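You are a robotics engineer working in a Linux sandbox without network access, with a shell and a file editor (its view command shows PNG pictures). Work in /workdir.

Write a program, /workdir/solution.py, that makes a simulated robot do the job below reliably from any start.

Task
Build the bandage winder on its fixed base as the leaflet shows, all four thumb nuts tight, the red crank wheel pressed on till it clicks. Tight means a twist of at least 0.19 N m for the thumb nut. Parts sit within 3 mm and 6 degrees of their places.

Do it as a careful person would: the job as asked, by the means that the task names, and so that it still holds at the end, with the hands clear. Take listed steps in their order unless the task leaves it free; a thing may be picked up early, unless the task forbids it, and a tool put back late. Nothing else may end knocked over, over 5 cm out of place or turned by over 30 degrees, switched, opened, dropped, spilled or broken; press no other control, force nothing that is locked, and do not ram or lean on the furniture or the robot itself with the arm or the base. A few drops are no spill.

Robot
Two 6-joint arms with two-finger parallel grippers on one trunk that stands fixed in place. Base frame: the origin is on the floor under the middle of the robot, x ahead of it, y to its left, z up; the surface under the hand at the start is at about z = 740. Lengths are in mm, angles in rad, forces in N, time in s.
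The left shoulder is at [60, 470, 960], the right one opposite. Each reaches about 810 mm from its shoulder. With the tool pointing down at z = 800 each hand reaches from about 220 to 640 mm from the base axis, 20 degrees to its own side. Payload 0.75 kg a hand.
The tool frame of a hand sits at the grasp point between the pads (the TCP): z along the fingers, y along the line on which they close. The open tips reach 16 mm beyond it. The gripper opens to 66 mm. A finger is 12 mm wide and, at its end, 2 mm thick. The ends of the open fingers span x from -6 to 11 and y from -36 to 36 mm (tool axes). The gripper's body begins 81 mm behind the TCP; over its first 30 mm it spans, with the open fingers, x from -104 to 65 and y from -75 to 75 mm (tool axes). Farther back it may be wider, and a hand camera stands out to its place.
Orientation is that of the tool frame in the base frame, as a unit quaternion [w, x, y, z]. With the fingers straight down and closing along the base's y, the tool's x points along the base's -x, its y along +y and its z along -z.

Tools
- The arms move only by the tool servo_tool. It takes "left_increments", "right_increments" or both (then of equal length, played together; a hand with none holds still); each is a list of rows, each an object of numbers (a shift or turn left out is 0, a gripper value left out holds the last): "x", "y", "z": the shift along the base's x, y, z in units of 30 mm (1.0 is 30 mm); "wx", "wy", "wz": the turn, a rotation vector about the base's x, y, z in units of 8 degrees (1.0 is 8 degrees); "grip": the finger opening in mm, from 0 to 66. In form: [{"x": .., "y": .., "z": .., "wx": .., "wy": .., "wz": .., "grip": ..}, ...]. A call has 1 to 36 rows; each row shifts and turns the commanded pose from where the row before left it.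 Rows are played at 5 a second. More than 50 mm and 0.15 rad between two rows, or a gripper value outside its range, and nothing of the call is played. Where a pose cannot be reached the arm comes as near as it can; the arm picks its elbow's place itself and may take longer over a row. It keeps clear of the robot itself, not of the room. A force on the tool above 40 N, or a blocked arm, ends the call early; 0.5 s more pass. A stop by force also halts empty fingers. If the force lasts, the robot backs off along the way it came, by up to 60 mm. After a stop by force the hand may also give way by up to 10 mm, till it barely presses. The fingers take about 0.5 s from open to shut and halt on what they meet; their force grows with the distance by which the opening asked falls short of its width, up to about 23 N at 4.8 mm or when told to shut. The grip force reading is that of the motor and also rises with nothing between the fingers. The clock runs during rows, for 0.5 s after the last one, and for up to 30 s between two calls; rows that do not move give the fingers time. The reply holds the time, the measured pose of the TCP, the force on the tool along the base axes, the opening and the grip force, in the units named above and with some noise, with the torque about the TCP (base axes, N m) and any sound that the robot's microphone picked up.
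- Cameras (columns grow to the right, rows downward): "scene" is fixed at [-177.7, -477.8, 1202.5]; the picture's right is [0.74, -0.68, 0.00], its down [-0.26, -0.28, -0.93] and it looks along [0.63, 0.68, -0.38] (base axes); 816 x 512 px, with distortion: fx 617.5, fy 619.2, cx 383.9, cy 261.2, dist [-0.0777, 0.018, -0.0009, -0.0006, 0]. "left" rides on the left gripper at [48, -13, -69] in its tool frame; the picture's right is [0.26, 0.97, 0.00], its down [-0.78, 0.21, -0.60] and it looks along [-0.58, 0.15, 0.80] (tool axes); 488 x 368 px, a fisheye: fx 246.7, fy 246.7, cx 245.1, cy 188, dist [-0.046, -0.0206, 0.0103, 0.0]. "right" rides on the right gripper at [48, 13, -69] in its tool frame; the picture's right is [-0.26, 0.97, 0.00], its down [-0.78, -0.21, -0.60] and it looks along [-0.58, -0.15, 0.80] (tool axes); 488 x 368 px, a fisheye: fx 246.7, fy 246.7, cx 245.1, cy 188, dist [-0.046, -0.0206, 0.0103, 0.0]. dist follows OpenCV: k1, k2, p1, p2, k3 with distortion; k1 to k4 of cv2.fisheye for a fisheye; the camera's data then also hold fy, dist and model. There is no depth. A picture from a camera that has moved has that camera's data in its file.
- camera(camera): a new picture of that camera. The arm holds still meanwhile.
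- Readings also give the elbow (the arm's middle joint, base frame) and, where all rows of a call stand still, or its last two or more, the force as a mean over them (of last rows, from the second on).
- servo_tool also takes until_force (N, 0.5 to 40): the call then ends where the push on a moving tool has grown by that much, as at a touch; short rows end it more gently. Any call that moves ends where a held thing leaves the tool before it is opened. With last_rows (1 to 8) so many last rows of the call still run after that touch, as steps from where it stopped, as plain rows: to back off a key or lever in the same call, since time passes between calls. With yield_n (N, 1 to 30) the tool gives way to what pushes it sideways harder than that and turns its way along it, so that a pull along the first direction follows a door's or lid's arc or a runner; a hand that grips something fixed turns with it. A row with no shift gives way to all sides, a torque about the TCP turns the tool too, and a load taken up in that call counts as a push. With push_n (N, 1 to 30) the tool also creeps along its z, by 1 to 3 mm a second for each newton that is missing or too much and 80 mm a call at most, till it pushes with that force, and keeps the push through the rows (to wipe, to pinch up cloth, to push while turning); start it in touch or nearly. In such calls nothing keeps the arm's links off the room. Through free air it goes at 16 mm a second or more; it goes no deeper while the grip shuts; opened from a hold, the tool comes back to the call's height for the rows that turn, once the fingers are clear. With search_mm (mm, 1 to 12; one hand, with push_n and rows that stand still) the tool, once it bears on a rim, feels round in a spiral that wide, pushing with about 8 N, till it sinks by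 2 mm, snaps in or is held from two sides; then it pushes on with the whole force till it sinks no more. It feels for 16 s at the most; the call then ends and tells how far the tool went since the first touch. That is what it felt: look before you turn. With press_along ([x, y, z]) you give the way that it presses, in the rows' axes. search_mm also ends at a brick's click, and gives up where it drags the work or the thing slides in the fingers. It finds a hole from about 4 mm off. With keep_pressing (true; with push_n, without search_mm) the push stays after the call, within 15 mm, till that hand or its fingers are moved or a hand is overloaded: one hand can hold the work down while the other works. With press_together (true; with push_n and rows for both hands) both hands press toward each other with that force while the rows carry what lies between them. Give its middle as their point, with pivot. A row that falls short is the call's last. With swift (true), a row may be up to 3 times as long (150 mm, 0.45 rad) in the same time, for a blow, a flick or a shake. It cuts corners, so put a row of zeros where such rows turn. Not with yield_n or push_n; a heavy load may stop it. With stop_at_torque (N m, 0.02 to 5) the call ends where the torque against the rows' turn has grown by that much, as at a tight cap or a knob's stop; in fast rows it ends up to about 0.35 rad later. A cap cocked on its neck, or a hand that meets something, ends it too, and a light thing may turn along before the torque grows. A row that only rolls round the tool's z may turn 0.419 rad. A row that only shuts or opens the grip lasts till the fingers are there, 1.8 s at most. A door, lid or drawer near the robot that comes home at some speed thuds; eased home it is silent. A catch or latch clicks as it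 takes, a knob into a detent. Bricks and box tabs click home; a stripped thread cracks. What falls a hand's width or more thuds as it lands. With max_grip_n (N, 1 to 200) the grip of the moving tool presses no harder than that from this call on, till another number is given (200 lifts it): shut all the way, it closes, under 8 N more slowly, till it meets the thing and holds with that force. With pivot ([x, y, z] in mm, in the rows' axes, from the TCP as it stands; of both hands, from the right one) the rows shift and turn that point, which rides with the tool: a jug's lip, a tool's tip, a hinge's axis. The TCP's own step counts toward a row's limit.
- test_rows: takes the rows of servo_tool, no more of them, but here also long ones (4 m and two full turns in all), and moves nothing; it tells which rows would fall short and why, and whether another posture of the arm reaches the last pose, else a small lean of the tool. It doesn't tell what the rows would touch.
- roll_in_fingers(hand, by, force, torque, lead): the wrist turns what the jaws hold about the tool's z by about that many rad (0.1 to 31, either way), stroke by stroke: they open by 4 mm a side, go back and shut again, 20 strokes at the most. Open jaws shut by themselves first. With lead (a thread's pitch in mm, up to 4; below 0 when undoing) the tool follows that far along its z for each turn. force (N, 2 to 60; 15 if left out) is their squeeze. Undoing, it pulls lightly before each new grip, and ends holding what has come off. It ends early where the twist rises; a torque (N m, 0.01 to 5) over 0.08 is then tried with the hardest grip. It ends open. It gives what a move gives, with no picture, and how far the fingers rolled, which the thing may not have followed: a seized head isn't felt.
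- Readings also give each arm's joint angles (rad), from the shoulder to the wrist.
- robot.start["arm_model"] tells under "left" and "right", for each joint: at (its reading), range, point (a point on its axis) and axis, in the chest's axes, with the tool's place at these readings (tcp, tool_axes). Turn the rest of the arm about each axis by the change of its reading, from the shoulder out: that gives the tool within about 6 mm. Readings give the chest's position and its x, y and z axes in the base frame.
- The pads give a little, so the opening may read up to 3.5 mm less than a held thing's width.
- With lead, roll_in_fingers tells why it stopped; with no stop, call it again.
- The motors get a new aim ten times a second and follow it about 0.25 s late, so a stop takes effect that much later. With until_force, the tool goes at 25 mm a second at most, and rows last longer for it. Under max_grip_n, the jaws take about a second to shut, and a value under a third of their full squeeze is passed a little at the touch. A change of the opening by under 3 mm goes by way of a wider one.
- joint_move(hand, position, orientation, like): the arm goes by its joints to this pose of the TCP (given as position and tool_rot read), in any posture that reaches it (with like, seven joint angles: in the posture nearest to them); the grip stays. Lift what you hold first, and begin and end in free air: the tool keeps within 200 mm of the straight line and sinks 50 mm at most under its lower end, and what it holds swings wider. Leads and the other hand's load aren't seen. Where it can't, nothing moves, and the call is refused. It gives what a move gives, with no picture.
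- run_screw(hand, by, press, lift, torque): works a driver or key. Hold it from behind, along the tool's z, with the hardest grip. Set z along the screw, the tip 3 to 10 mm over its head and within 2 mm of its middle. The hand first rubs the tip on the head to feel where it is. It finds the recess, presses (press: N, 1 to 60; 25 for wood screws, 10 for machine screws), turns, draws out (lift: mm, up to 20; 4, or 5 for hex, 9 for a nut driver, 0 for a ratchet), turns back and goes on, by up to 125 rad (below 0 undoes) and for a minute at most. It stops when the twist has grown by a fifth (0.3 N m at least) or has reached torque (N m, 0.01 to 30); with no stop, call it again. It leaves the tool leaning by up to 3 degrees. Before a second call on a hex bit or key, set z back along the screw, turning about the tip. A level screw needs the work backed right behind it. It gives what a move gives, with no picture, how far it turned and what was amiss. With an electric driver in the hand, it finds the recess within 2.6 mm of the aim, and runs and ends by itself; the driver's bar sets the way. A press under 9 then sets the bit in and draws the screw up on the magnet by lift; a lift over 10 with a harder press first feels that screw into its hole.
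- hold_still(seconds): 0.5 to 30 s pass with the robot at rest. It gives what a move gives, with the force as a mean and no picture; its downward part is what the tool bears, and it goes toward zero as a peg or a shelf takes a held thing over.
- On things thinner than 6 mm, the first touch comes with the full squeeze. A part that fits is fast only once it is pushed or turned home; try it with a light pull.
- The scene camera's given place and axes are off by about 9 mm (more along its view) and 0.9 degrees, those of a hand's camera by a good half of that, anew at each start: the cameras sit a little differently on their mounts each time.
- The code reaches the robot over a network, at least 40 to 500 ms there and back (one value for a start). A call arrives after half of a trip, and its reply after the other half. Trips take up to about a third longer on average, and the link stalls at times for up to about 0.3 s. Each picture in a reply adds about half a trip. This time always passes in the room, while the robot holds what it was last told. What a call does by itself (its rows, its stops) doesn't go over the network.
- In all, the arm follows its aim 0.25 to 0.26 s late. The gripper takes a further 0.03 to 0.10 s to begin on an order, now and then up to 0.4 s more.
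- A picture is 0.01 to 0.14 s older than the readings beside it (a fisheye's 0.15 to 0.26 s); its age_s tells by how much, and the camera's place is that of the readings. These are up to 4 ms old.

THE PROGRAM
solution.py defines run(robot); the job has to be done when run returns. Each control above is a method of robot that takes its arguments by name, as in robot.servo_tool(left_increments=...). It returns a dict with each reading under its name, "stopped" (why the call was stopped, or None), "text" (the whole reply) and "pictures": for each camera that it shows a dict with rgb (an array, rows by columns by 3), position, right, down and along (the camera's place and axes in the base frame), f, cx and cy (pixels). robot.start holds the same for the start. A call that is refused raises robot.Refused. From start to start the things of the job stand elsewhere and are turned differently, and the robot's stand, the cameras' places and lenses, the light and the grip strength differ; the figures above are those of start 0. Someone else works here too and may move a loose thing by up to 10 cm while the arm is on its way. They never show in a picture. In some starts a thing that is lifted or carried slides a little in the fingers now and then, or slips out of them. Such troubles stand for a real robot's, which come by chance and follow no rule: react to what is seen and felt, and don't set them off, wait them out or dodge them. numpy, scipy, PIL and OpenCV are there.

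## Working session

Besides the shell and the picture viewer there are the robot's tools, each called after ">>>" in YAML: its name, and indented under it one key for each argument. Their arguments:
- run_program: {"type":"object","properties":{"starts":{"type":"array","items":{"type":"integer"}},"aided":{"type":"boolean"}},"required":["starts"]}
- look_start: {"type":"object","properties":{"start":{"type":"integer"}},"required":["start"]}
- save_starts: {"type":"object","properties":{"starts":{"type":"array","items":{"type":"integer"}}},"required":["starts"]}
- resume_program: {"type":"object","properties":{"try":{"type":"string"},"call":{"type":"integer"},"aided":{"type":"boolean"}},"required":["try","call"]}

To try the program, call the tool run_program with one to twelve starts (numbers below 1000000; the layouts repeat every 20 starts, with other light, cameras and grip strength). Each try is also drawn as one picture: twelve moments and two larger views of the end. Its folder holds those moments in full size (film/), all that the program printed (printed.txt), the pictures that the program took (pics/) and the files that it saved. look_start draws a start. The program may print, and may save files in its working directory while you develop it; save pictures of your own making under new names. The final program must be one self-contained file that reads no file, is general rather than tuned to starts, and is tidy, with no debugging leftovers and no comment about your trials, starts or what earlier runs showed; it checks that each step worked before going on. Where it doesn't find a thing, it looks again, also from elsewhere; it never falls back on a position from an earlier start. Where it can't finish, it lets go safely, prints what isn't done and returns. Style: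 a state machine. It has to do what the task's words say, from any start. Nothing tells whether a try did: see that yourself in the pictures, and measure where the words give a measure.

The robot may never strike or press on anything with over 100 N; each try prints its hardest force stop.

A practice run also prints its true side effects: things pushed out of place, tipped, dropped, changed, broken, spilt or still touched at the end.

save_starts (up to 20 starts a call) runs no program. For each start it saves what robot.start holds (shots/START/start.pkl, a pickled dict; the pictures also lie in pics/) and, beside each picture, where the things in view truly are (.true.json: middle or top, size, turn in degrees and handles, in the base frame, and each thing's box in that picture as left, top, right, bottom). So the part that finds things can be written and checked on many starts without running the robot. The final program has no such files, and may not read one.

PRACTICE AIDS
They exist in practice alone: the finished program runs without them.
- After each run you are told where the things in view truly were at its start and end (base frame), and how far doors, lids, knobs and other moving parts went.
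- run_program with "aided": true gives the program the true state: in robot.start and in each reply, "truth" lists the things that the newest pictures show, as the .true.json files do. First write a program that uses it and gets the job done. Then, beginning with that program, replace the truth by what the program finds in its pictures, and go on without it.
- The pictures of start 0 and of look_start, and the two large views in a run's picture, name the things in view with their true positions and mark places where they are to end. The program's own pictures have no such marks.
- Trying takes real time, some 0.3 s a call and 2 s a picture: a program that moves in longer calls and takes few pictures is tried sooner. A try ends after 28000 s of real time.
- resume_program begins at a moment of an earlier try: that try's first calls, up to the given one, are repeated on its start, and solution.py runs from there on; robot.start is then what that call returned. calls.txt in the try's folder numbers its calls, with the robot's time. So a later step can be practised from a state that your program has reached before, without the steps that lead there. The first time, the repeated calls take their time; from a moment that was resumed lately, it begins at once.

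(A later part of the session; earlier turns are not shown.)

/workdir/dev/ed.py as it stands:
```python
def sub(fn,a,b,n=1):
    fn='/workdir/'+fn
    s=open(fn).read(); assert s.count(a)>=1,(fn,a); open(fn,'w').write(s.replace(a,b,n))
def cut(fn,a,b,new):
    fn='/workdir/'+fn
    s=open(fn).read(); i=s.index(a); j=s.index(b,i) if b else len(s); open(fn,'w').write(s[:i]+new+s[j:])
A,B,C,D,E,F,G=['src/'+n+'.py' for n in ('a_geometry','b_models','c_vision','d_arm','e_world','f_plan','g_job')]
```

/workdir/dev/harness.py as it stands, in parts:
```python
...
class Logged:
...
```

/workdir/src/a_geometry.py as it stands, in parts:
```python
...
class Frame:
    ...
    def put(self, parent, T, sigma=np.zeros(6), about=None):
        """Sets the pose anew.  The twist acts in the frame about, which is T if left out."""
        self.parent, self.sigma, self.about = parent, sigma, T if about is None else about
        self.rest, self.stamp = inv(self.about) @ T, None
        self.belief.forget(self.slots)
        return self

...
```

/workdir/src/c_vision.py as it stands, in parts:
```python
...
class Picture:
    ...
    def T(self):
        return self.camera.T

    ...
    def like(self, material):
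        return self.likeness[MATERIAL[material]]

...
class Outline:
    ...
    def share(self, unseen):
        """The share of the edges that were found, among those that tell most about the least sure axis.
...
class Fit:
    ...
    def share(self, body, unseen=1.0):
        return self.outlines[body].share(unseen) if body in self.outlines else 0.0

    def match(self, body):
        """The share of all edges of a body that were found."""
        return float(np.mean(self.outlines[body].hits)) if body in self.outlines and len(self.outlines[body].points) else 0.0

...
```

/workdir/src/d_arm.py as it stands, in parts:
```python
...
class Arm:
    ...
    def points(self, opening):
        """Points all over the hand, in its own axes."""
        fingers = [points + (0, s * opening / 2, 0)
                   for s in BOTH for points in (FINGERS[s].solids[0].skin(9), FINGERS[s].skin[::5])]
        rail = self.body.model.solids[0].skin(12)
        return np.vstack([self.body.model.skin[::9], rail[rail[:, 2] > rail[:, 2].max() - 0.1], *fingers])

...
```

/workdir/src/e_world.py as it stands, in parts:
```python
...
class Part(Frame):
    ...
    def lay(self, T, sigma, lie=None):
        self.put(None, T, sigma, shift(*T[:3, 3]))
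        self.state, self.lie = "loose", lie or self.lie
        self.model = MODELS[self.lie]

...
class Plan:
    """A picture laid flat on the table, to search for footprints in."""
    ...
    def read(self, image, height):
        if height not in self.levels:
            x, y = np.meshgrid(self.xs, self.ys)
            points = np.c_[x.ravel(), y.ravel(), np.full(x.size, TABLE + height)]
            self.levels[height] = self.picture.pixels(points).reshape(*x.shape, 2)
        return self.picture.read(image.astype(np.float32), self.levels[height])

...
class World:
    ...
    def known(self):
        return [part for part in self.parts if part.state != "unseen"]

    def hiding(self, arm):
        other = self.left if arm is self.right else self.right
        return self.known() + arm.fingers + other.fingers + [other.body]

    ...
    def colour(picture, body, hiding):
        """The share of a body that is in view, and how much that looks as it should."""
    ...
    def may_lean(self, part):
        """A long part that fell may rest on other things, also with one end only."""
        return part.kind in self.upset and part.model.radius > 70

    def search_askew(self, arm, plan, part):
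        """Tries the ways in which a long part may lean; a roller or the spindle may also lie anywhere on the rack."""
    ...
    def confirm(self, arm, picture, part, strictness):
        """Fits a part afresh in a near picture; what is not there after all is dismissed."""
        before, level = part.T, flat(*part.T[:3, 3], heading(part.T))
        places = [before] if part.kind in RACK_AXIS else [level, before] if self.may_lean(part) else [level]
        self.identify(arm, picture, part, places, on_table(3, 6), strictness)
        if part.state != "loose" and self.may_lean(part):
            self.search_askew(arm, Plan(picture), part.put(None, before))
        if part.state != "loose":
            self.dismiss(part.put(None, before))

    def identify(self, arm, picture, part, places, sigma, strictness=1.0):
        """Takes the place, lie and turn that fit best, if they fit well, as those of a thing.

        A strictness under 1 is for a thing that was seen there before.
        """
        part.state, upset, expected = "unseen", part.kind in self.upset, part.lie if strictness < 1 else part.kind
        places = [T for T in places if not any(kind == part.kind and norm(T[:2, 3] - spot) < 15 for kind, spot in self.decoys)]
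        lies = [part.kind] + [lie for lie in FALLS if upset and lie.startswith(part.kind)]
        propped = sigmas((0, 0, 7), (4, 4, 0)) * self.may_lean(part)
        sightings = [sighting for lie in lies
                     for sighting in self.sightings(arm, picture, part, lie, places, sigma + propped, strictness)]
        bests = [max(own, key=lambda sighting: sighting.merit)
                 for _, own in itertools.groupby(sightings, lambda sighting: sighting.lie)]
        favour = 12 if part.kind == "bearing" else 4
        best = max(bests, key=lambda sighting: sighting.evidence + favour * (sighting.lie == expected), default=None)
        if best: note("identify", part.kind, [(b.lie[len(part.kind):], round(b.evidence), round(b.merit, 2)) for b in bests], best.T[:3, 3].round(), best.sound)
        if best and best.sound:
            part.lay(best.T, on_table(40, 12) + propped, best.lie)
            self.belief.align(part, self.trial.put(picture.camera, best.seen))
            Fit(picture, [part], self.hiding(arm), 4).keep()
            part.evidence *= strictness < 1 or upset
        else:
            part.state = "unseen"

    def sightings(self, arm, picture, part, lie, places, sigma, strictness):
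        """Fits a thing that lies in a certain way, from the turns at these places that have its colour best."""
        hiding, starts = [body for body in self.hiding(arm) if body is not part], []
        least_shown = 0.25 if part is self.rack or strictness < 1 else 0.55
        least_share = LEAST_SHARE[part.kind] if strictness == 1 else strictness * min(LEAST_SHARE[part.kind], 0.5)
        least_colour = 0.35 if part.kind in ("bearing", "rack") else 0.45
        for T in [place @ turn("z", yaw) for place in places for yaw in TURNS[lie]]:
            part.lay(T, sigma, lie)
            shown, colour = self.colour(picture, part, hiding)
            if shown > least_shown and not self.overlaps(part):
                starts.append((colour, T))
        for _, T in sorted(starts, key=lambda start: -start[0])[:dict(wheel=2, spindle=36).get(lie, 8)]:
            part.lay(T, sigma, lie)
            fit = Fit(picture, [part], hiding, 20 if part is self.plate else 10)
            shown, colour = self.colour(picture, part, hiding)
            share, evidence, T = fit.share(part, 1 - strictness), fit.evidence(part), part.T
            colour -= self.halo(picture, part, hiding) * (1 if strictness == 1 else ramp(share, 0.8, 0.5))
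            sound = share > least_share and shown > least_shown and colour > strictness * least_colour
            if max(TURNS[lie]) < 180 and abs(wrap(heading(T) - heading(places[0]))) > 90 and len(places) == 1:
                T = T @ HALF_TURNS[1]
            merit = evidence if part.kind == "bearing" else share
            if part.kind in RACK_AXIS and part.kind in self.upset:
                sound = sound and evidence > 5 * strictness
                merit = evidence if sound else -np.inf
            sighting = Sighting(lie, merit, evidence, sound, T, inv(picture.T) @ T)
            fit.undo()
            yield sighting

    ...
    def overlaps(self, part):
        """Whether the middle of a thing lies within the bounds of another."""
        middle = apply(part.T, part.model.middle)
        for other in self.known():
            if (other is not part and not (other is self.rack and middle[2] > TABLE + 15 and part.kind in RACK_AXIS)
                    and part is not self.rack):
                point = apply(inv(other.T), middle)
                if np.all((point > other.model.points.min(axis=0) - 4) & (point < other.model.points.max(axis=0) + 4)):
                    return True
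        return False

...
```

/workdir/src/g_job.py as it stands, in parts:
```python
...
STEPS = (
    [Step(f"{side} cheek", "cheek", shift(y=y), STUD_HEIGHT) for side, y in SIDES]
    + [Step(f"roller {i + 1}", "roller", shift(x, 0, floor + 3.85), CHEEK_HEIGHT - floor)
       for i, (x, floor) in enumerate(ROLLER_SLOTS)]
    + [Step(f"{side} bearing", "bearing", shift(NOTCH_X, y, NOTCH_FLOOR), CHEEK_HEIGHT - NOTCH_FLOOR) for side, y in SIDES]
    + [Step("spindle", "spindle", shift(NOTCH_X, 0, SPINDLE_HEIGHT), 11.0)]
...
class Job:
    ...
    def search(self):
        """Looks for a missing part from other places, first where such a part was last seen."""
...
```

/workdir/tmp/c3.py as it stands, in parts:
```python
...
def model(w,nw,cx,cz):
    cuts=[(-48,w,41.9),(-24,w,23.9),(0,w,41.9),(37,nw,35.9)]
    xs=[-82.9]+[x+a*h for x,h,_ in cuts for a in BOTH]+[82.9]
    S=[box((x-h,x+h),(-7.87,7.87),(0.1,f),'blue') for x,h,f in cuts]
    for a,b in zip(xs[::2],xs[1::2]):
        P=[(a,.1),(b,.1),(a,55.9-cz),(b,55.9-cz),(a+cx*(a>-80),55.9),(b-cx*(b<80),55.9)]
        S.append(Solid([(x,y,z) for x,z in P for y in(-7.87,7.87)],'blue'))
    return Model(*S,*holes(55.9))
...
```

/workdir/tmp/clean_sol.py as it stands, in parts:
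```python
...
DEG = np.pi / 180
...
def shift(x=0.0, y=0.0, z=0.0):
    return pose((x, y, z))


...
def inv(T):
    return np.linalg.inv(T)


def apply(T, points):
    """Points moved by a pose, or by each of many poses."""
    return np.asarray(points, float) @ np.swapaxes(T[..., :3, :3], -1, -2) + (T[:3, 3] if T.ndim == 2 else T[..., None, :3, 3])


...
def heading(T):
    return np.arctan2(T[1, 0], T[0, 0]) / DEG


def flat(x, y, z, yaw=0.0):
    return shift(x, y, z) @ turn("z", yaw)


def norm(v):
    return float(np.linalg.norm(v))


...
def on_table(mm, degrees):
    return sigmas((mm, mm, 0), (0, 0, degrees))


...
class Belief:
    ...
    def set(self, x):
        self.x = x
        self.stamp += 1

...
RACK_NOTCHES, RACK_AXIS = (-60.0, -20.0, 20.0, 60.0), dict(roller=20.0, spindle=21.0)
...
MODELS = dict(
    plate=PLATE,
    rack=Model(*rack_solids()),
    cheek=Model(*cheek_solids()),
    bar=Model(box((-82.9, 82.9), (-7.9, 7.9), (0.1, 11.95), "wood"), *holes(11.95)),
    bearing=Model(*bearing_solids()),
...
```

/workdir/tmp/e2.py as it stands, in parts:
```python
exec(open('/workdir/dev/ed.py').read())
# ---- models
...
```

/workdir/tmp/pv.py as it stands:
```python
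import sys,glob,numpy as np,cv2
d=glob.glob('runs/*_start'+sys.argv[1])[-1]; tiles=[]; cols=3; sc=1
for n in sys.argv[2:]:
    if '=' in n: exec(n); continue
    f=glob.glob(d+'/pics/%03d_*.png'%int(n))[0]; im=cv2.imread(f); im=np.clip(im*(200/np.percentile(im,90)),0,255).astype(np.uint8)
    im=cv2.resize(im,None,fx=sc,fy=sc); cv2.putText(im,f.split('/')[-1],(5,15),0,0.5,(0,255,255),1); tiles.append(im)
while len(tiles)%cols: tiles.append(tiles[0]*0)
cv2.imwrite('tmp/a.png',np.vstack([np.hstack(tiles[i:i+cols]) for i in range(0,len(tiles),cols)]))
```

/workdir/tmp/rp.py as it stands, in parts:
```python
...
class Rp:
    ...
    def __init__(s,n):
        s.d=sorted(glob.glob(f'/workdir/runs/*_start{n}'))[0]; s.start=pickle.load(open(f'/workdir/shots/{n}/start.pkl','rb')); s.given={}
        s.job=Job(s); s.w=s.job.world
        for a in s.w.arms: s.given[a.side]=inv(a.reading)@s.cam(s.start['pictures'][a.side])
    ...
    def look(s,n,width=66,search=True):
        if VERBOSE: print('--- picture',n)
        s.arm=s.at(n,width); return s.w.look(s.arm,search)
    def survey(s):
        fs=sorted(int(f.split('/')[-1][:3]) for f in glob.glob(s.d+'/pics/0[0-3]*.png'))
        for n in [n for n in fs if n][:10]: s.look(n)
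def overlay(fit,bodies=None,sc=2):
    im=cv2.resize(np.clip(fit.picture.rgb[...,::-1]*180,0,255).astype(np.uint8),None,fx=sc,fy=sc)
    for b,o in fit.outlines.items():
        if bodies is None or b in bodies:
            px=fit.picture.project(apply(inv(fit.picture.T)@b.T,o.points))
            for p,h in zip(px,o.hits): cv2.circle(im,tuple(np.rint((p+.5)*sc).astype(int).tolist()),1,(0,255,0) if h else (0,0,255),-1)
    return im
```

```bash
cd /workdir && python tmp/pv.py 74 344 349 353 357 363 373 381 386 428 && cp tmp/a.png tmp/b.png && python tmp/pv.py 72 806 808 814 816 824 826 && sed -n 803,830p runs/029_start72/calls.txt | tr '\n' '|'
```

```text
803 1754.3 s servo_tool|804 1759.3 s servo_tool|805 1760.5 s servo_tool|806 1765.0 s servo_tool|807 1770.0 s servo_tool|808 1770.1 s camera|809 1771.9 s servo_tool|810 1773.1 s servo_tool|811 1774.3 s servo_tool|812 1775.5 s servo_tool|813 1776.7 s servo_tool|814 1778.0 s servo_tool|815 1779.2 s servo_tool|816 1780.4 s servo_tool|817 1781.6 s servo_tool|818 1782.9 s servo_tool|819 1784.1 s servo_tool|820 1789.1 s servo_tool|821 1790.9 s servo_tool|822 1792.1 s servo_tool|823 1793.3 s servo_tool|824 1794.5 s servo_tool|825 1795.7 s servo_tool|826 1796.9 s servo_tool|827 1798.2 s servo_tool|828 1799.4 s servo_tool|829 1800.6 s servo_tool|830 1801.8 s servo_tool|
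```

View /workdir/tmp/b.png

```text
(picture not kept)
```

View /workdir/tmp/a.png

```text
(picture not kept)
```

```bash
cd /workdir && cat src/d_arm.py
```

```text
# ---------------------------------------------------------------------------------------------
# The arms
# ---------------------------------------------------------------------------------------------
JOINTS = [0, 1, 3, 4, 5, 6]     # the readings' third angle belongs to no joint
OPEN = 66.0
TRAVEL_LEVEL = TABLE + 135
DECK_FRONT, DECK_TOP = 180.0, 858.0     # the robot's own deck, which a hand has to keep clear of


class Trouble(Exception):
    """A step did not work."""


class Bump(Trouble):
    """The arm was stopped by a force."""


class Chain:
    """The kinematics of an arm about its shoulder, from robot.start["arm_model"].

    Both arms count their angles as the left one does; the joints that are mirrored have even ranges.
    """

    def __init__(self, start, side):
        model = start["arm_model"][side]
        at, self.limits = np.array(model["at"])[JOINTS], np.array(model["range"])[JOINTS]
        _, shoulder, elbow, _, wrist, _ = np.array(model["point"])[JOINTS]
        self.shoulder = shift(*shoulder + start["chest position"])
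        self.upper, self.fore, self.hand = norm(elbow - shoulder), norm(wrist - elbow), norm(model["tcp"] - wrist)
        out, _, up = apply(spin("z", -at[0] * model["axis"][0][2]), elbow - shoulder)
        self.lean = np.arctan2(out, up) - at[1]

    def frames(self, q):
        """The frame after each joint, and the tool's; q may hold many postures."""
        waist = spin("z", -q[..., 0])
        upper = waist @ spin("y", q[..., 1] + self.lean)
        fore = upper @ shift(z=self.upper) @ spin("y", q[..., 2] - self.lean - np.pi / 2)
        rolled = fore @ shift(x=self.fore) @ spin("x", -q[..., 3])
        bent = rolled @ spin("y", q[..., 4])
        tool = bent @ shift(x=self.hand) @ spin("x", -q[..., 5]) @ turn("y", 90)
        return waist, upper, fore, rolled, bent, tool

    def forward(self, q):
        return self.frames(q)[-1]

    def weight(self, q):
        """How the height of the arm's weight changes with each joint."""
        _, _, elbow, wrist, _, tool = self.frames(q[..., None, :] + np.vstack([np.zeros(6), 0.001 * np.eye(6)]))
        heights = (0.5 * elbow + 1.05 * wrist + 0.45 * tool)[..., 2, 3]
        return (heights[..., 1:] - heights[..., :1]) / 0.001

    def screws(self, q):
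        """The tool's twist about the shoulder for each joint."""
        return np.array([sign * adjoint(T)[:, axis] for T, sign, axis
                         in zip(self.frames(q), (-1, 1, 1, -1, 1, -1), (5, 4, 4, 3, 4, 5))]).T

    def inverse(self, T, least_bend=0.0):
        """Joint angles for one or many poses; a wrist out of reach is drawn in."""
        x, y, z = np.moveaxis(T[..., :3, 3] - self.hand * T[..., :3, 2], -1, 0)
        cosine = (x * x + y * y + z * z - self.upper ** 2 - self.fore ** 2) / (2 * self.upper * self.fore)
        bend = np.arccos(np.clip(cosine, -1, np.cos(least_bend)))
        lean = np.arctan2(np.hypot(x, y), z) - np.arctan2(self.fore * np.sin(bend), self.upper + self.fore * np.cos(bend))
        waist = -np.arctan2(y, x)
        R = spin("y", np.pi / 2 - lean - bend) @ spin("z", waist) @ T @ turn("y", -90)
        return np.stack([waist, lean - self.lean, bend + self.lean, -np.arctan2(R[..., 1, 0], -R[..., 2, 0]),
                         np.arccos(np.clip(R[..., 0, 0], -1, 1)), -np.arctan2(R[..., 0, 1], R[..., 0, 2])], axis=-1)


class Links(Frame):
    """The end of a chain whose joints each read wrong by an unknown angle."""

    def __init__(self, base, chain, sigma):
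        super().__init__(base.belief)
        self.put(base, np.eye(4), sigma)
        self.chain, self.q = chain, np.zeros(6)

    @property
    def local(self):
        return self.chain.forward(self.q + self.offset)

    def own_slopes(self):
        return adjoint(self.parent.T) @ self.chain.screws(self.q + self.offset)


class Arm:
    """An arm that is steered by true poses of its hand.

    Friction lets each joint trail its command by a band that grows with its load, so commands lead
    by that much.  They also make up for the sag of the joints under the arm's weight.
    """

    BAND = np.array([2.2, 8.3, 6.0, 1.7, 2.6, 2.6]) / 1000
    BINDING = np.array([0.0, 7.0, 0.0, 0.0, 0.0, 0.0]) / 1000 / 500
    SAG = np.array([0.0, 15.5, 7.5, 44.0, 15.0, 0.0]) / 1000 / 500
    RESERVE = np.array([0.04, 0.04, 0.04, 0.04, 0.04, 0.13])       # kept from the ends of the joints' ranges
    LEAST_BEND = 0.4

    def __init__(self, robot, belief, side):
        self.robot, self.belief, self.side = robot, belief, side
        self.chain = Chain(robot.start, side)
        self.base = Frame(belief).put(None, self.chain.shoulder, sigmas(7, 0.6))
        self.links = Links(self.base, self.chain, np.array([0.02, 0.03, 0.04, 0.04, 0.04, 0.1]))
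        self.flange = Frame(belief).put(self.links, np.eye(4), sigmas(2.5, 0.7))
        self.hand = Frame(belief).put(self.flange, np.eye(4), sigmas(0.7, 0.15))
        self.camera = Frame(belief)
        self.body = Frame(belief, GRIPPER[side]).put(self.hand, np.eye(4))
        self.fingers = [Frame(belief, FINGERS[s]) for s in BOTH]
        self.load, self.last_view, self.clicked, self.wall = None, None, False, np.inf
        self.read(robot.start)
        self.command = self.q
        self.mount_camera(robot.start["pictures"][side])

    def read(self, reply):
        w, x, y, z = reply[self.side + "_tool_rot"]
        self.reading = pose(reply[self.side + "_position"], Rotation.from_quat([x, y, z, w]).as_matrix())
        self.links.q = self.chain.inverse(inv(self.chain.shoulder) @ self.reading)
        self.width, self.torque, self.reply = reply[self.side + "_gripper_width"], reply[self.side + "_ft_torque"], reply
        for sound in re.findall("snap|click|pop", reply.get("heard") or ""):
            self.clicked = sound != "pop"
        for finger, s in zip(self.fingers, BOTH):
            finger.put(self.hand, shift(y=s * self.width / 2))

    def mount_camera(self, data):
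        """Finds how the camera sits on the hand from the fingers in its picture."""
        axes = Rotation.from_matrix(np.array([data["right"], data["down"], data["along"]]).T).as_matrix()
        given, belief, results = inv(self.reading) @ pose(data["position"], axes), Belief(), []
        blades = [Frame(belief, Model(FINGERS[s].solids[0])).put(None, shift(y=s * self.width / 2)) for s in BOTH]
        picture = Picture(data, Frame(belief))
        picture.valid[250:] = False
        for guess in [np.zeros(3), *np.diag((4, 4, 8)), *np.diag((-4, -4, -8))]:
            picture.camera.put(None, given @ shift(*guess), sigmas(5, 0.4))
            fit = Fit(picture, blades, blades)
            results.append((sum(map(fit.match, blades)), picture.T))
        self.camera.put(self.hand, max(results, key=lambda result: result[0])[1])

    def snap(self):
        """A picture.  The calibration's local error is forgotten as the posture changes."""
        if self.last_view is not None:
            self.belief.forget(self.hand.slots, 0.98 * np.exp(-norm(self.q - self.last_view) ** 2 / 0.25))
        self.last_view = self.q
        return Picture(self.robot.camera(camera=self.side)["pictures"][self.side], self.camera)

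    @property
    def q(self):
        return self.links.q

    @property
    def T(self):
        return self.hand.T

    def poses(self, q):
        return self.base.T @ self.chain.forward(q + self.links.offset) @ self.flange.local @ self.hand.local

    def joints(self, T):
        least_bend = self.LEAST_BEND - 0.1 + max(self.links.offset[2], 0)
        T = inv(self.base.T) @ T @ inv(self.flange.local @ self.hand.local)
        return self.chain.inverse(T, least_bend) - self.links.offset

    def strain(self, T):
        """How awkward poses are: 0 is easy, and infinite is out of reach."""
        q = self.joints(T)
        bend = q[..., 2] - self.chain.lean + min(self.links.offset[2], 0)
        low, high = self.chain.limits.T - (np.minimum(self.links.offset, 0), np.maximum(self.links.offset, 0))
        room = np.min(np.minimum(q - low, high - q) - self.RESERVE, axis=-1)
        possible = (bend > self.LEAST_BEND) & (room > 0) & (q[..., 4] > 0.17) & (np.abs(q[..., 3]) < 1.7)
        near = possible & ((T[..., 0, 3] < DECK_FRONT + 230) | (T[..., 1, 3] > self.wall - 250))
        x, y, z = np.moveaxis(apply(self.chain.shoulder @ self.chain.forward(q[near]), self.body.model.hull), -1, 0)
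        clear = np.full(bend.shape, np.inf)
        clear[near] = np.minimum(np.maximum(x - DECK_FRONT, z - DECK_TOP), self.wall - 20 - y).min(axis=-1)
        terms = ramp(bend, 0.8, self.LEAST_BEND), ramp(q[..., 4], 0.6, 0.17), ramp(room, 0.26, 0), ramp(clear, 30, 6)
        return np.where(possible & (clear > 6), 2 * np.sum(np.square(terms), axis=0), np.inf)

    def send(self, commands, grip=None, **options):
        """Plays joint commands as rows, once the fingers have gone to the opening grip."""
        joints = np.vstack([self.command, commands])
        poses = self.chain.forward(joints + self.SAG * self.chain.weight(joints))
        rows = [] if grip is None else [dict(grip=float(np.clip(grip, 0, OPEN)))]
        for a, b in zip(poses, poses[1:]):
            step = gap(a, b)
            parts = int(max(norm(step[:3]) / 49, norm(step[3:]) / 0.148)) + 1
            rows += [dict(zip(("x", "y", "z", "wx", "wy", "wz"), (step / parts / sigmas(30, 8)).tolist()))
                     for _ in range(parts)]
        self.command = joints[-1]
        for first in range(0, len(rows), 36):
            self.read(self.robot.servo_tool(**{self.side + "_increments": rows[first:first + 36]}, **options))
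            if self.reply["stopped"]:
                self.command = self.q - self.SAG * self.chain.weight(self.q)
                raise (Bump if "force" in self.reply["stopped"] else Trouble)(f"the {self.side} arm {self.reply['stopped']}")

    def band(self, q):
        return self.BAND + self.BINDING * np.abs(self.chain.weight(q))

    def lag(self):
        return np.clip(self.command - self.q, -self.band(self.q), self.band(self.q))

    def lead(self, path):
        """The commands that take the joints along a path."""
        commands, last = [], self.q
        lag = self.lag()
        for q, band in zip(path, self.band(path)):
            moving = np.abs(q - last) > 0.0006
            lag, last = np.where(moving, np.sign(q - last) * band, lag), np.where(moving, q, last)
            commands.append(last + lag)
        return commands, lag

    def push(self, path, rest=2, grip=None, **options):
        """Moves along joint angles that may lie beyond what the hand touches."""
        commands, lag = self.lead(path)
        self.send(commands + commands[-1:] * rest, grip, **options)
        return lag

    def press(self, T, step):
        """Moves toward a pose that lies beyond a touch.  A stop by force is no trouble then."""
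        with contextlib.suppress(Bump):
            self.push(self.line(T, step))

    def follow(self, path, rest=3, grip=None):
        """Moves through free air, and learns from where the joints come to rest."""
        before, lag = self.q, self.push(path, rest, grip)
        lag = np.where(np.abs(self.q - before) > 0.002, lag, self.lag())
        self.command = self.command + 0.4 * (self.q + lag - self.command)

    def line(self, T, step=20.0, start=None):
        """Joint angles along the straight way to a pose, easing in and out."""
        start = self.T if start is None else start
        way = gap(start, T)
        count = int(1.5 * max(norm(way[:3]) / step, norm(way[3:]) / (0.005 * step))) + 1
        return self.joints(np.array([moved(start, way * share) for share in easing(count)]))

    def arc(self, start, end, step=40.0):
        """Joint angles that run evenly from one posture to another, easing in and out."""
        poses = self.chain.forward(np.linspace(start, end, 6))
        steps = np.array([gap(a, b) for a, b in zip(poses, poses[1:])])
        count = 7.5 * max(np.linalg.norm(steps[:, :3], axis=1).max() / step, np.linalg.norm(steps[:, 3:], axis=1).max() / 0.14)
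        return start + easing(int(count) + 1)[:, None] * (end - start)

    def points(self, opening):
        """Points all over the hand, in its own axes."""
        fingers = [points + (0, s * opening / 2, 0)
                   for s in BOTH for points in (FINGERS[s].solids[0].skin(9), FINGERS[s].skin[::5])]
        rail = self.body.model.solids[0].skin(12)
        return np.vstack([self.body.model.skin[::9], rail[rail[:, 2] > rail[:, 2].max() - 0.1], *fingers])

    def travel(self, T, grip=None):
        """Moves the hand up, over all things on the table, and down to a pose."""
        points = self.points(OPEN)[::5]
        if self.load:
            points = np.vstack([points, apply(self.load.local, self.load.model.points)])

        def raised(poses):
            poses = np.array(poses)
            poses[:, 2, 3] += np.maximum(TRAVEL_LEVEL - apply(poses, points)[..., 2].min(axis=1), 0)
            return poses

        start, end = raised([self.T, T])
        across = self.joints(raised(self.poses(self.arc(self.joints(start), self.joints(end)))))
        self.follow(np.vstack([self.line(start, 30), across, self.line(T, 25, end)]), grip=grip)

    def move(self, T, step=12.0):
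        self.follow(self.line(T, step), rest=2)

    def settle(self, T):
        """Moves on while friction leaves the hand well off a pose."""
        for _ in range(3):
            if norm((T - self.T)[:3, 3]) > 2.8:
                self.move(T, 6)

    def grip(self, opening):
        self.send([self.command], opening)


def easing(count):
    shares = np.arange(1, count + 1) / count
    return shares ** 2 * (3 - 2 * shares)
```

```bash
cd /workdir && cat > tmp/r74.py <<'E'
exec(open('/workdir/tmp/rp.py').read())
r=Rp(74); r.survey(); w=r.w
def mount(i):
    s=STEPS[i]; p=[p for p in w.parts if p.kind==s.kind and p.state!='mounted'][0]; p.mount(w.plate,s.seat)
for i in range(9): mount(i)
for n in (258,281,329): r.look(n,30,False)
part=[p for p in w.parts if p.kind=='bar' and p.state!='mounted'][0]
part.state='unseen'
VERBOSE=True
def show(): print('   =>',part.state,part.lie,part.T[:3,3],round(heading(part.T)),'tilt',np.arcsin(part.T[2,:2])/DEG)
r.look(386); show(); T0=part.T
ims=[]
for n in (349,353,357,373,381,428):
  for up in (0,1):
    w.upset={'bar'} if up else set(); w.decoys.clear()
    part.lay(T0,on_table(2,2),'bar')
    f=r.look(n,30 if n!=349 else 26,False); print('   track',f.match(part),f.share(part),f.share(part,0.3), w.colour(f.picture,part,w.hiding(r.arm)))
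    if not up: ims.append(overlay(f,[part],1))
    w.confirm(r.arm,f.picture,part,0.65); show()
  ims.append(cv2.cvtColor((f.picture.like('wood')*255).astype(np.uint8),cv2.COLOR_GRAY2BGR))
cv2.imwrite('tmp/a.png',np.vstack([np.hstack(ims[i:i+4]) for i in range(0,12,4)]))
E
OMP_NUM_THREADS=1 python tmp/r74.py
```

```text
--- picture 386
identify bar [('', 78, 0.98)] [390. -74. 740.] True
   => loose bar [388.94 -73.45 740.  ] 150 tilt [0. 0.]
--- picture 349
   track 0.8888888888888888 0.8679543065834299 0.8482216754885772 (np.float64(1.0), np.float32(0.75933295))
identify bar [('', 56, 0.89)] [389. -73. 740.] True
   => loose bar [388.92 -73.47 740.  ] 150 tilt [0. 0.]
--- picture 349
   track 0.8968253968253969 0.9036891432243369 0.8839547625131909 (np.float64(1.0), np.float32(0.7583289))
identify bar [('', 54, 0.85), (' on its side', 0, 0.23)] [389. -73. 740.] True
   => loose bar [388.93 -73.4  740.04] 150 tilt [ 0.02 -0.2 ]
--- picture 353
   track 1.0 1.0 0.9859134357915309 (np.float64(1.0), np.float32(0.83569163))
identify bar [('', 90, 0.99)] [389. -73. 740.] True
   => loose bar [389.19 -73.32 740.  ] 150 tilt [0. 0.]
--- picture 353
   track 1.0 1.0 0.9859124774674073 (np.float64(1.0), np.float32(0.83569163))
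identify bar [('', 90, 0.99), (' on its side', 46, 0.04)] [389. -73. 740.] True
   => loose bar [389.39 -72.56 740.35] 150 tilt [-0.35 -4.12]
--- picture 357
   track 1.0 1.0 0.9860532988416532 (np.float64(1.0), np.float32(0.81442904))
identify bar [('', 80, 0.99)] [389. -73. 740.] True
   => loose bar [388.96 -73.49 740.  ] 150 tilt [0. 0.]
--- picture 357
   track 1.0 1.0 0.9860539056721691 (np.float64(1.0), np.float32(0.81442904))
identify bar [('', 79, 0.99), (' on its side', 6, 0.48)] [389. -73. 740.] True
   => loose bar [389.06 -72.91 739.96] 150 tilt [-0.73 -2.82]
--- picture 373
   track 1.0 1.0 0.9857269363503037 (np.float64(1.0), np.float32(0.8329852))
identify bar [('', 86, 0.99)] [389. -73. 740.] True
   => loose bar [389.   -73.36 740.  ] 150 tilt [0. 0.]
--- picture 373
   track 0.9935897435897436 0.9921113931582701 0.9857257846606626 (np.float64(1.0), np.float32(0.82573575))
identify bar [('', 86, 0.99), (' on its side', 3, 0.47)] [389. -73. 740.] True
   => loose bar [389.22 -72.79 740.54] 150 tilt [-0.11 -2.88]
--- picture 381
   track 0.8802816901408451 0.8594612191270902 0.8563862550131769 (np.float64(1.0), np.float32(0.73358834))
identify bar [('', 61, 0.86)] [389. -74. 740.] True
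   => loose bar [388.7  -73.54 740.  ] 150 tilt [0. 0.]
--- picture 381
   track 0.8802816901408451 0.8594619284990312 0.8563869877112933 (np.float64(1.0), np.float32(0.7214572))
identify bar [('', 61, 0.86), (' on its side', 17, 0.61)] [389. -74. 739.] True
   => loose bar [388.69 -73.57 739.2 ] 150 tilt [0.79 0.43]
--- picture 428
   track 1.0 1.0 0.9863741897149516 (np.float64(1.0), np.float32(0.75457186))
identify bar [('', 90, 0.99)] [389. -73. 740.] True
   => loose bar [388.93 -73.34 740.  ] 150 tilt [0. 0.]
--- picture 428
   track 1.0 1.0 0.986372243526431 (np.float64(1.0), np.float32(0.752187))
identify bar [('', 91, 0.99), (' on its side', 44, 0.04)] [389. -73. 740.] True
   => loose bar [389.15 -72.92 740.47] 150 tilt [-0.01 -2.33]
```

View /workdir/tmp/a.png

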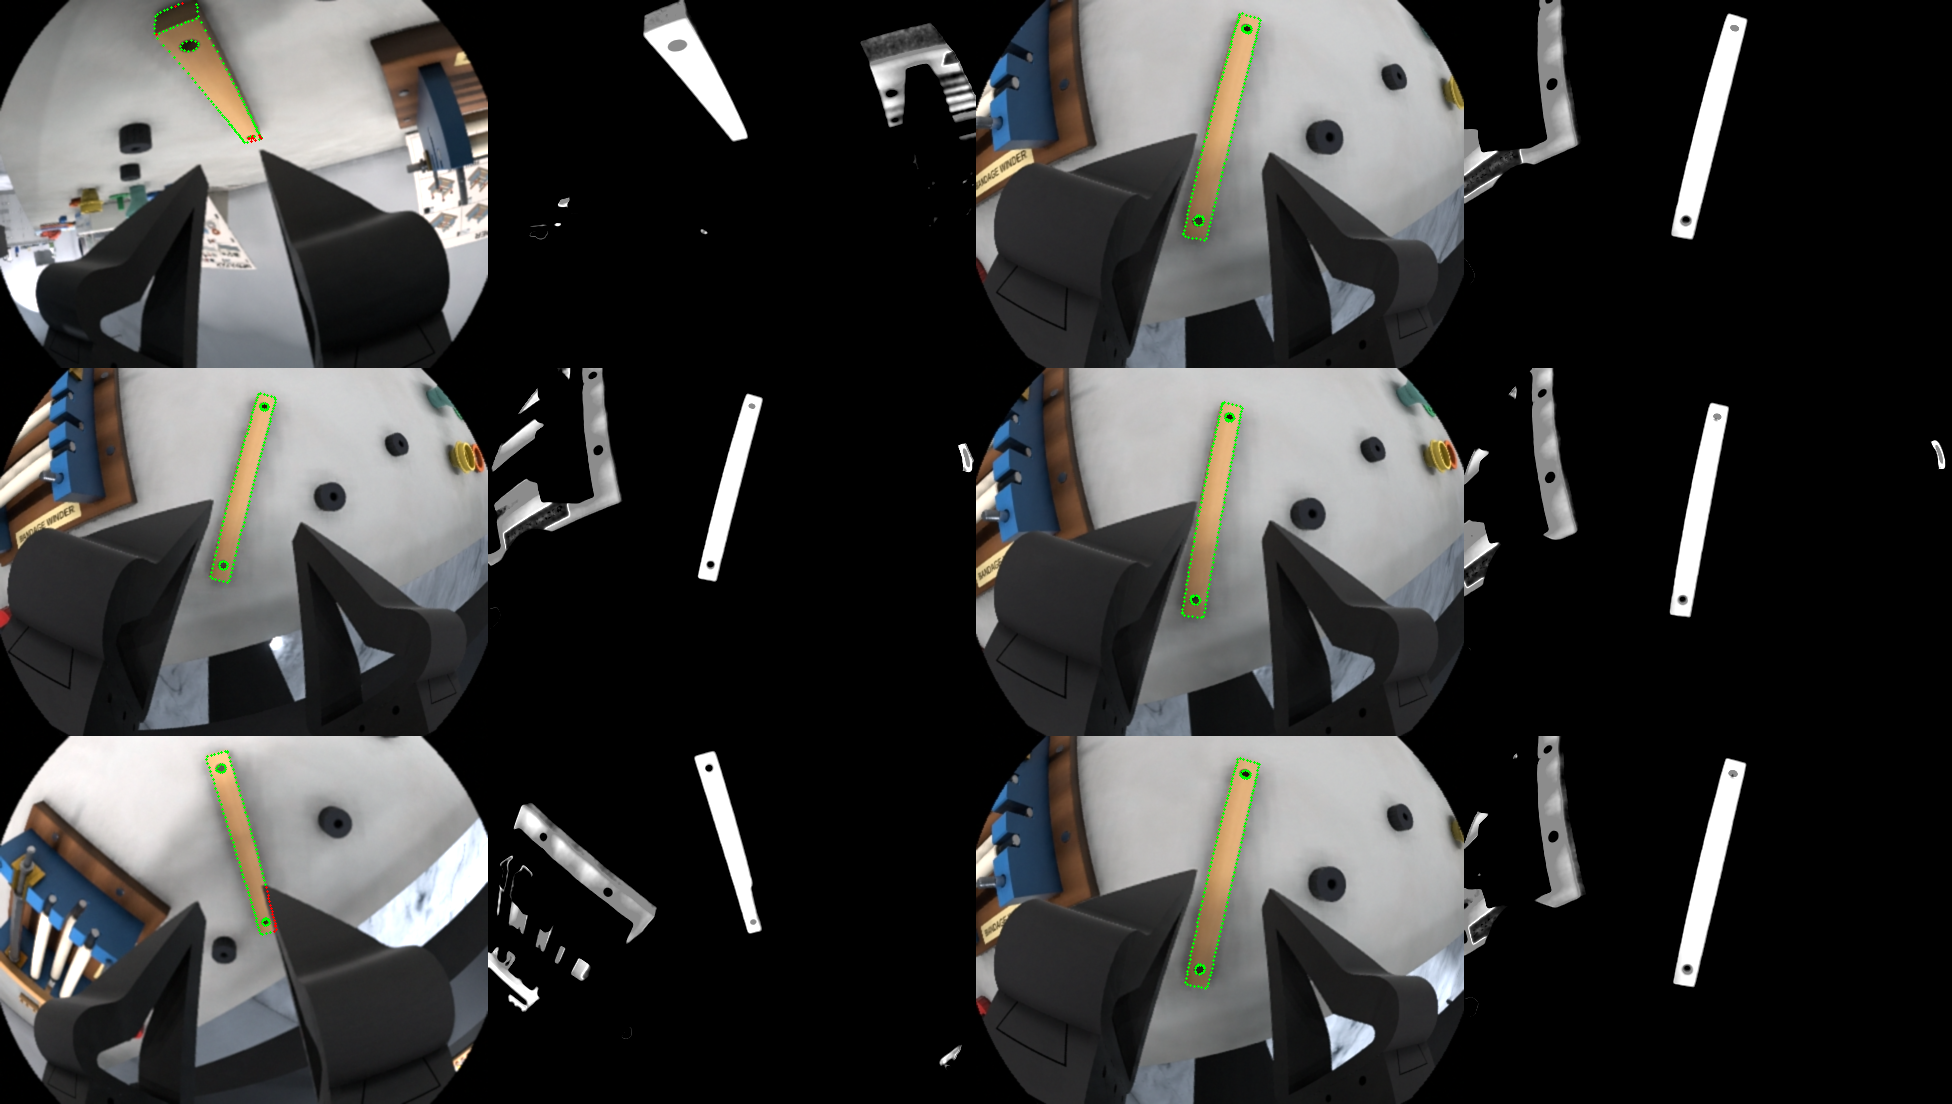

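```bash
cd /workdir && cat > tmp/r74b.py <<'E'
exec(open('/workdir/tmp/rp.py').read())
r=Rp(74); r.survey(); w=r.w
def mount(i):
    s=STEPS[i]; p=[p for p in w.parts if p.kind==s.kind and p.state!='mounted'][0]; p.mount(w.plate,s.seat)
for i in range(9): mount(i)
for n in (258,281,329): r.look(n,30,False)
part=[p for p in w.parts if p.kind=='bar' and p.state!='mounted'][0]
part.state='unseen'
r.look(386); T0=part.T
for dx,dy,dz in ((0,8,0),(0,-8,0),(10,0,0),(-10,5,0),(8,-8,3),(0,12,0),(-6,-11,-4)):
    w.upset=set(); w.decoys.clear(); part.lay(T0@flat(dx,dy,0,dz),on_table(1,1),'bar')
    f=r.look(353,30,False); w.confirm(r.arm,f.picture,part,0.65)
    if 'bak' in os.environ.get('SRC',''): w.search(r.arm,f.picture)
    print((dx,dy,dz),part.state,(inv(T0)@part.T)[:2,3].round(1),'decoys',len(w.decoys))
E
cat > tmp/r70c.py <<'E'
exec(open('/workdir/tmp/rp.py').read())
r=Rp(70); r.survey(); w=r.w
w.rack.lay(w.rack.T@shift(-40),on_table(2,1))
def mount(i,xy):
    s=STEPS[i]; p=min([p for p in w.parts if p.kind==s.kind and p.state!='mounted'],key=lambda p:norm(p.T[:2,3]-xy)); p.mount(w.plate,s.seat)
for i,xy in enumerate(((269,58),(552,-76),(542,334),(502,334),(462,334),(401,291))): mount(i,xy)
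r.look(201,30)
part=[p for p in w.parts if p.kind=='bearing' and p.state!='mounted'][0]; w.upset.add('bearing')
for n in (203,206,209,211,214,217):
    part.state='unseen'; r.look(n,{203:42,206:48}.get(n,66)); print(n,part.state,part.T[:2,3].round(),'rack',w.rack.state,w.rack.T[:2,3].round())
E
export OMP_NUM_THREADS=1; (SRC=/workdir/bak/src_028 python tmp/r74b.py > tmp/o1.txt 2>&1 &  SRC=/workdir/bak/src_028 python tmp/r70c.py > tmp/o2.txt 2>&1; wait); cat tmp/o1.txt tmp/o2.txt; nproc; ls shots; ls -d runs/*
```

```text
(0, 8, 0) loose [-0.   7.6] decoys 0
(0, -8, 0) loose [-0.   7.6] decoys 1
(10, 0, 0) unseen [10.  0.] decoys 1
(-10, 5, 0) unseen [-10.    6.3] decoys 1
(8, -8, 3) loose [-0.   6.3] decoys 1
(0, 12, 0) loose [-0.   6.3] decoys 0
(-6, -11, -4) loose [-0.   6.3] decoys 1
203 unseen [426. 360.] rack loose [483. 341.]
206 unseen [426. 362.] rack loose [483. 341.]
209 unseen [426. 362.] rack loose [483. 341.]
211 unseen [422. 362.] rack loose [483. 341.]
214 unseen [424. 360.] rack loose [483. 341.]
217 unseen [426. 362.] rack loose [483. 341.]
1
0
1
10
11
12
13
14
15
16
17
18
19
2
3
4
5
6
66
68
7
70
72
74
8
9
runs/002_start1
runs/003_start1
runs/004_start0
runs/005_start17
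runs/005_start7
runs/006_start17
runs/006_start7
runs/007_start0
runs/007_start1
runs/007_start2
runs/007_start3
runs/007_start4
runs/007_start5
runs/007_start6
runs/007_start7
runs/007_start8
runs/007_start9
runs/008_start10
runs/008_start11
runs/008_start12
runs/008_start13
runs/009_start12
runs/010_start12
runs/011_start12
runs/012_start0
runs/012_start1
runs/012_start11
runs/012_start14
runs/012_start16
runs/012_start19
runs/012_start3
runs/012_start8
runs/013_start0
runs/013_start1
runs/013_start11
runs/013_start14
runs/013_start16
runs/013_start19
runs/013_start3
runs/013_start8
runs/014_start0
runs/014_start1
runs/014_start11
runs/014_start18
runs/014_start19
runs/014_start3
runs/014_start4
runs/014_start8
runs/015_start19
runs/016_start0
runs/016_start1
runs/016_start11
runs/016_start12
runs/016_start14
runs/016_start15
runs/016_start18
runs/016_start19
runs/016_start4
runs/016_start8
runs/017_start0
runs/017_start1
runs/017_start10
runs/017_start11
runs/017_start13
runs/017_start17
runs/017_start2
runs/017_start3
runs/017_start4
runs/017_start5
runs/017_start6
runs/017_start9
runs/018_start0
runs/018_start1
runs/018_start10
runs/018_start11
runs/018_start2
runs/018_start3
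runs/018_start4
runs/018_start5
runs/018_start6
runs/018_start7
runs/018_start8
runs/018_start9
runs/019_start28
runs/019_start29
runs/019_start30
runs/019_start31
runs/019_start32
runs/019_start33
runs/019_start34
runs/019_start35
runs/019_start36
runs/019_start37
runs/019_start38
runs/019_start39
runs/020_start47
runs/020_start48
runs/020_start52
runs/020_start53
runs/020_start54
runs/020_start57
runs/021_start1
runs/021_start2
runs/021_start5
runs/021_start6
runs/022_start11
runs/022_start15
runs/022_start9
runs/023_start11
runs/024_start11
runs/025_start11
runs/025_start3
runs/026_start60
runs/026_start61
runs/026_start62
runs/026_start63
runs/027_start64
runs/027_start65
runs/027_start66
runs/027_start67
runs/027_start68
runs/027_start69
runs/029_start70
runs/029_start71
runs/029_start72
runs/029_start73
runs/029_start74
```

```bash
cd /workdir && cat > tmp/e1.py <<'E'
exec(open('/workdir/dev/ed.py').read())
sub(E,'''        """Fits a part afresh in a near picture; what is not there after all is dismissed."""''','''        """Fits a part afresh in a near picture; what is neither there nor found close by is dismissed."""''')
sub(E,'''        if part.state != "loose" and self.may_lean(part):
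            self.search_askew(arm, Plan(picture), part.put(None, before))
''','''        if part.state != "loose":
            part.put(None, before)
            self.search(arm, picture)
''')
sub(E,'''        places = [T for T in places if not any(kind == part.kind and norm(T[:2, 3] - spot) < 15 for kind, spot in self.decoys)]
''','''        decoys = [spot for kind, spot in self.decoys if kind == part.kind and strictness == 1]
        places = [T for T in places if all(norm(T[:2, 3] - spot) > 15 for spot in decoys)]
''')
sub(E,'''merit = evidence if part.kind == "bearing" else share''','''merit = evidence if part.kind in ("bearing", "rack") else share''')
sub(E,'''        """Whether the middle of a thing lies within the bounds of another."""''','''        """Whether the middle of a thing lies within the bounds of another.  Small ones fit between the rack's rails."""''')
sub(E,'''                if np.all((point > other.model.points.min(axis=0) - 4) & (point < other.model.points.max(axis=0) + 4)):
                    return True
''','''                for piece in other.model.solids if other is self.rack and part.model.radius < 70 else [other.model]:
                    if np.all((point > piece.points.min(axis=0) - 4) & (point < piece.points.max(axis=0) + 4)):
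                        return True
''')
E
python tmp/e1.py; export OMP_NUM_THREADS=1; python tmp/r74b.py; python tmp/r70c.py; grep -n "^class Model" -A28 src/a_geometry.py; python - <<'E'
exec(open('/workdir/tmp/rp.py').read())
print({k:round(m.radius) for k,m in MODELS.items()})
E
```

```text
(0, 8, 0) loose [-0.   7.6] decoys 0
(0, -8, 0) loose [-0.   7.6] decoys 0
(10, 0, 0) loose [-0.1  7.6] decoys 0
(-10, 5, 0) loose [-0.1  6.3] decoys 0
(8, -8, 3) loose [-0.   6.3] decoys 0
(0, 12, 0) loose [-0.   6.3] decoys 0
(-6, -11, -4) loose [-0.   6.3] decoys 0
203 loose [425. 360.] rack loose [483. 341.]
206 loose [425. 361.] rack loose [483. 341.]
209 loose [425. 361.] rack loose [483. 341.]
211 loose [425. 361.] rack loose [483. 341.]
214 loose [426. 361.] rack loose [483. 341.]
217 loose [426. 361.] rack loose [483. 341.]
166:class Model:
167-    def __init__(self, *solids):
168-        self.solids = solids
169-        first = np.cumsum([0] + [len(s.points) for s in solids])
170-        self.points = np.vstack([s.points for s in solids])
171-        self.edges = np.vstack([s.edges + k for s, k in zip(solids, first)])
172-        self.faces = np.vstack([s.faces for s in solids])
173-        self.edge_material = np.concatenate([[s.material] * len(s.edges) for s in solids])
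174-        self.sharp = np.sum(self.faces[:, 0, :3] * self.faces[:, 1, :3], axis=1) < 0.6
175-        self.middles = np.array([s.points.mean(axis=0) for s in solids])
176-        self.radii = np.array([np.linalg.norm(s.points - m, axis=1).max() for s, m in zip(solids, self.middles)])
177-        self.middle = (self.points.min(axis=0) + self.points.max(axis=0)) / 2
178-        self.radius = np.linalg.norm(self.points - self.middle, axis=1).max()
179-        self.underside = self.points[:, 2].min()
180-        skin = np.vstack([s.skin(7) for s in solids])
181-        self.skin = skin[np.unique(np.rint(skin / 6), axis=0, return_index=True)[1]]
182-        self.hull = np.vstack([self.points, self.points[self.edges].mean(axis=1)])
183-        self.hull = self.hull[np.unique(np.rint(self.hull / 25), axis=0, return_index=True)[1]]
184-
185-    def cast(self, origin, rays):
186-        """Distance, material and normal where rays from origin (model axes) first meet the model."""
187-        depth = np.full(len(rays), np.inf)
188-        material = np.zeros(len(rays), int)
189-        normal = np.zeros((len(rays), 3))
190-        to_middle = self.middles - origin
191-        near = np.sum(to_middle ** 2, axis=1) - (rays @ to_middle.T) ** 2 < self.radii ** 2
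192-        for solid, chosen in zip(self.solids, near.T):
193-            index = np.flatnonzero(chosen)
194-            if not len(index):
{'plate': 145, 'rack': 106, 'cheek': 88, 'bar': 83, 'bearing': 22, 'nut': 15, 'roller': 77, 'spindle': 94, 'wheel': 34, 'cheek on its right': 88, 'cheek on its left': 88, 'bar on its side': 83, 'bearing on its side': 22, 'bearing on its end': 22, 'bearing upside down': 22, 'nut on its side': 15, 'nut upside down': 15, 'wheel on its rim': 34, 'wheel upside down': 36}
```

>>> save_starts:
  starts: [60,61,62,63,64,65,67,69,71,73,47,48,52,53,54,57,35,36,38,39]

```text
shots/60: start.pkl, pics/000_scene.true.json, pics/000_right.true.json, pics/000_left.true.json
shots/61: start.pkl, pics/000_scene.true.json, pics/000_right.true.json, pics/000_left.true.json
shots/62: start.pkl, pics/000_scene.true.json, pics/000_right.true.json, pics/000_left.true.json
shots/63: start.pkl, pics/000_scene.true.json, pics/000_right.true.json, pics/000_left.true.json
shots/64: start.pkl, pics/000_scene.true.json, pics/000_right.true.json, pics/000_left.true.json
shots/65: start.pkl, pics/000_scene.true.json, pics/000_right.true.json, pics/000_left.true.json
shots/67: start.pkl, pics/000_scene.true.json, pics/000_right.true.json, pics/000_left.true.json
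shots/69: start.pkl, pics/000_scene.true.json, pics/000_right.true.json, pics/000_left.true.json
shots/71: start.pkl, pics/000_scene.true.json, pics/000_right.true.json, pics/000_left.true.json
shots/73: start.pkl, pics/000_scene.true.json, pics/000_right.true.json, pics/000_left.true.json
shots/47: start.pkl, pics/000_scene.true.json, pics/000_right.true.json, pics/000_left.true.json
shots/48: start.pkl, pics/000_scene.true.json, pics/000_right.true.json, pics/000_left.true.json
shots/52: start.pkl, pics/000_scene.true.json, pics/000_right.true.json, pics/000_left.true.json
shots/53: start.pkl, pics/000_scene.true.json, pics/000_right.true.json, pics/000_left.true.json
shots/54: start.pkl, pics/000_scene.true.json, pics/000_right.true.json, pics/000_left.true.json
shots/57: start.pkl, pics/000_scene.true.json, pics/000_right.true.json, pics/000_left.true.json
shots/35: start.pkl, pics/000_scene.true.json, pics/000_right.true.json, pics/000_left.true.json
shots/36: start.pkl, pics/000_scene.true.json, pics/000_right.true.json, pics/000_left.true.json
shots/38: start.pkl, pics/000_scene.true.json, pics/000_right.true.json, pics/000_left.true.json
shots/39: start.pkl, pics/000_scene.true.json, pics/000_right.true.json, pics/000_left.true.json
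```

```bash
cd /workdir && cat > tmp/rk.py <<'E'
exec(open('/workdir/tmp/rp.py').read().replace("_start{n}'))[0]","_start{n}'))[-1 if n not in (1,2,3,5,6,9,11,15) else -2]"))
orig=World.sightings
def sg(self,arm,picture,part,lie,*a):
    for s in orig(self,arm,picture,part,lie,*a):
        if lie=='rack': log.append((Logged.count,int(s.T[0,3]),round(s.evidence),'S' if s.sound else '-'))
        yield s
World.sightings=sg
for n in map(int,sys.argv[1:]):
    log=[]
    try:
        r=Rp(n); w=r.w
        fs=sorted(int(f.split('/')[-1][:3]) for f in glob.glob(r.d+'/pics/0[0-3]*.png'))
        for k in [k for k in fs if k][:6]: r.look(k)
    except Exception as e: print(n,'ERR',repr(e)); continue
    print(n,w.rack.state,[int(apply(inv(w.rack.T),p.T[:3,3])[0].round()) for p in w.known() if p.kind in RACK_AXIS],log,
          [(p.kind,apply(inv(w.rack.T),p.T[:3,3])[:2].round()) for p in w.known() if p.model.radius<70 and np.abs(apply(inv(w.rack.T),p.T[:3,3])[:2]).max()<90],flush=True)
E
export OMP_NUM_THREADS=1; time timeout 280 python tmp/rk.py 70 71 72 73 74 60 61 62 63 64 65 66 67 68 69 47 48 52 53 54 57 35 36 38 39 0 4 7 8 10 12 13 14 16 17 18 19
```

```text
70 loose [20, -60, -20, 60] [(10, 525, 38, 'S'), (10, 485, 10, 'S')] []
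71 loose [20, -61, -20, 60] [(7, 520, 67, 'S'), (7, 483, 11, 'S'), (7, 445, -43, '-')] []
72 loose [-61, -20, 20, 60] [(7, 525, 40, 'S'), (7, 485, 11, 'S'), (7, 445, -21, '-')] []
73 loose [-60, -20, 20, 60] [(10, 589, 62, 'S'), (10, 548, 20, 'S')] []
74 loose [20, -20, -61, 60] [(7, 489, 25, 'S'), (7, 529, -1, 'S'), (7, 450, -5, '-'), (7, 410, -44, '-')] []
60 loose [-20, 20, -60, 60] [(7, 411, 25, 'S'), (7, 371, -6, 'S')] []
61 loose [-61, -20, 19, 60] [(7, 542, 46, 'S'), (7, 503, -3, '-'), (7, 463, -45, '-'), (10, 544, 52, 'S'), (10, 505, 11, 'S'), (10, 465, -18, '-')] []
62 loose [-60, -20, 20, 60] [(7, 541, 48, 'S'), (7, 501, 6, 'S'), (7, 461, -32, '-')] []
63 loose [-60, -20, 20, 60] [(4, 437, 10, 'S'), (4, 397, -17, '-'), (4, 357, -53, '-'), (4, 317, -92, '-')] []
64 loose [61, -19, 21, -60] [(7, 552, 29, 'S'), (7, 513, 3, 'S'), (7, 474, -39, '-'), (7, 435, -84, '-')] []
65 loose [20, -20, -60, 60] [(7, 510, 16, 'S'), (7, 550, -12, 'S'), (7, 470, -32, '-'), (7, 430, -60, '-')] []
66 loose [-60, -20, 20, 60] [(10, 548, 69, 'S'), (10, 510, 28, 'S')] []
67 loose [21, 61, -19, -60] [(10, 539, 54, 'S'), (10, 502, 25, 'S')] []
68 loose [62, -19, 22, -60] [(7, 490, -8, 'S'), (7, 451, -24, '-'), (7, 411, -54, '-'), (7, 371, -85, '-')] []
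69 loose [20, -60, -20, 60] [(4, 377, 19, 'S'), (4, 338, -11, 'S'), (4, 298, -49, '-')] []
47 unseen [] [] []
48 unseen [] [] []
52 unseen [] [] []
53 unseen [] [] []
54 unseen [] [] []
57 unseen [] [] []
35 unseen [] [] []
36 unseen [] [] []
38 unseen [] [] []
39 unseen [] [] []
0 unseen [] [] []
4 unseen [] [] []
7 unseen [] [] []
8 unseen [] [] []
10 unseen [] [] []
12 unseen [] [] []
13 unseen [] [] []
14 unseen [] [] []
16 unseen [] [] []
17 unseen [] [] []
18 unseen [] [] []
19 unseen [] [] []
real	1m55.387s
user	1m53.003s
sys	0m1.888s
```

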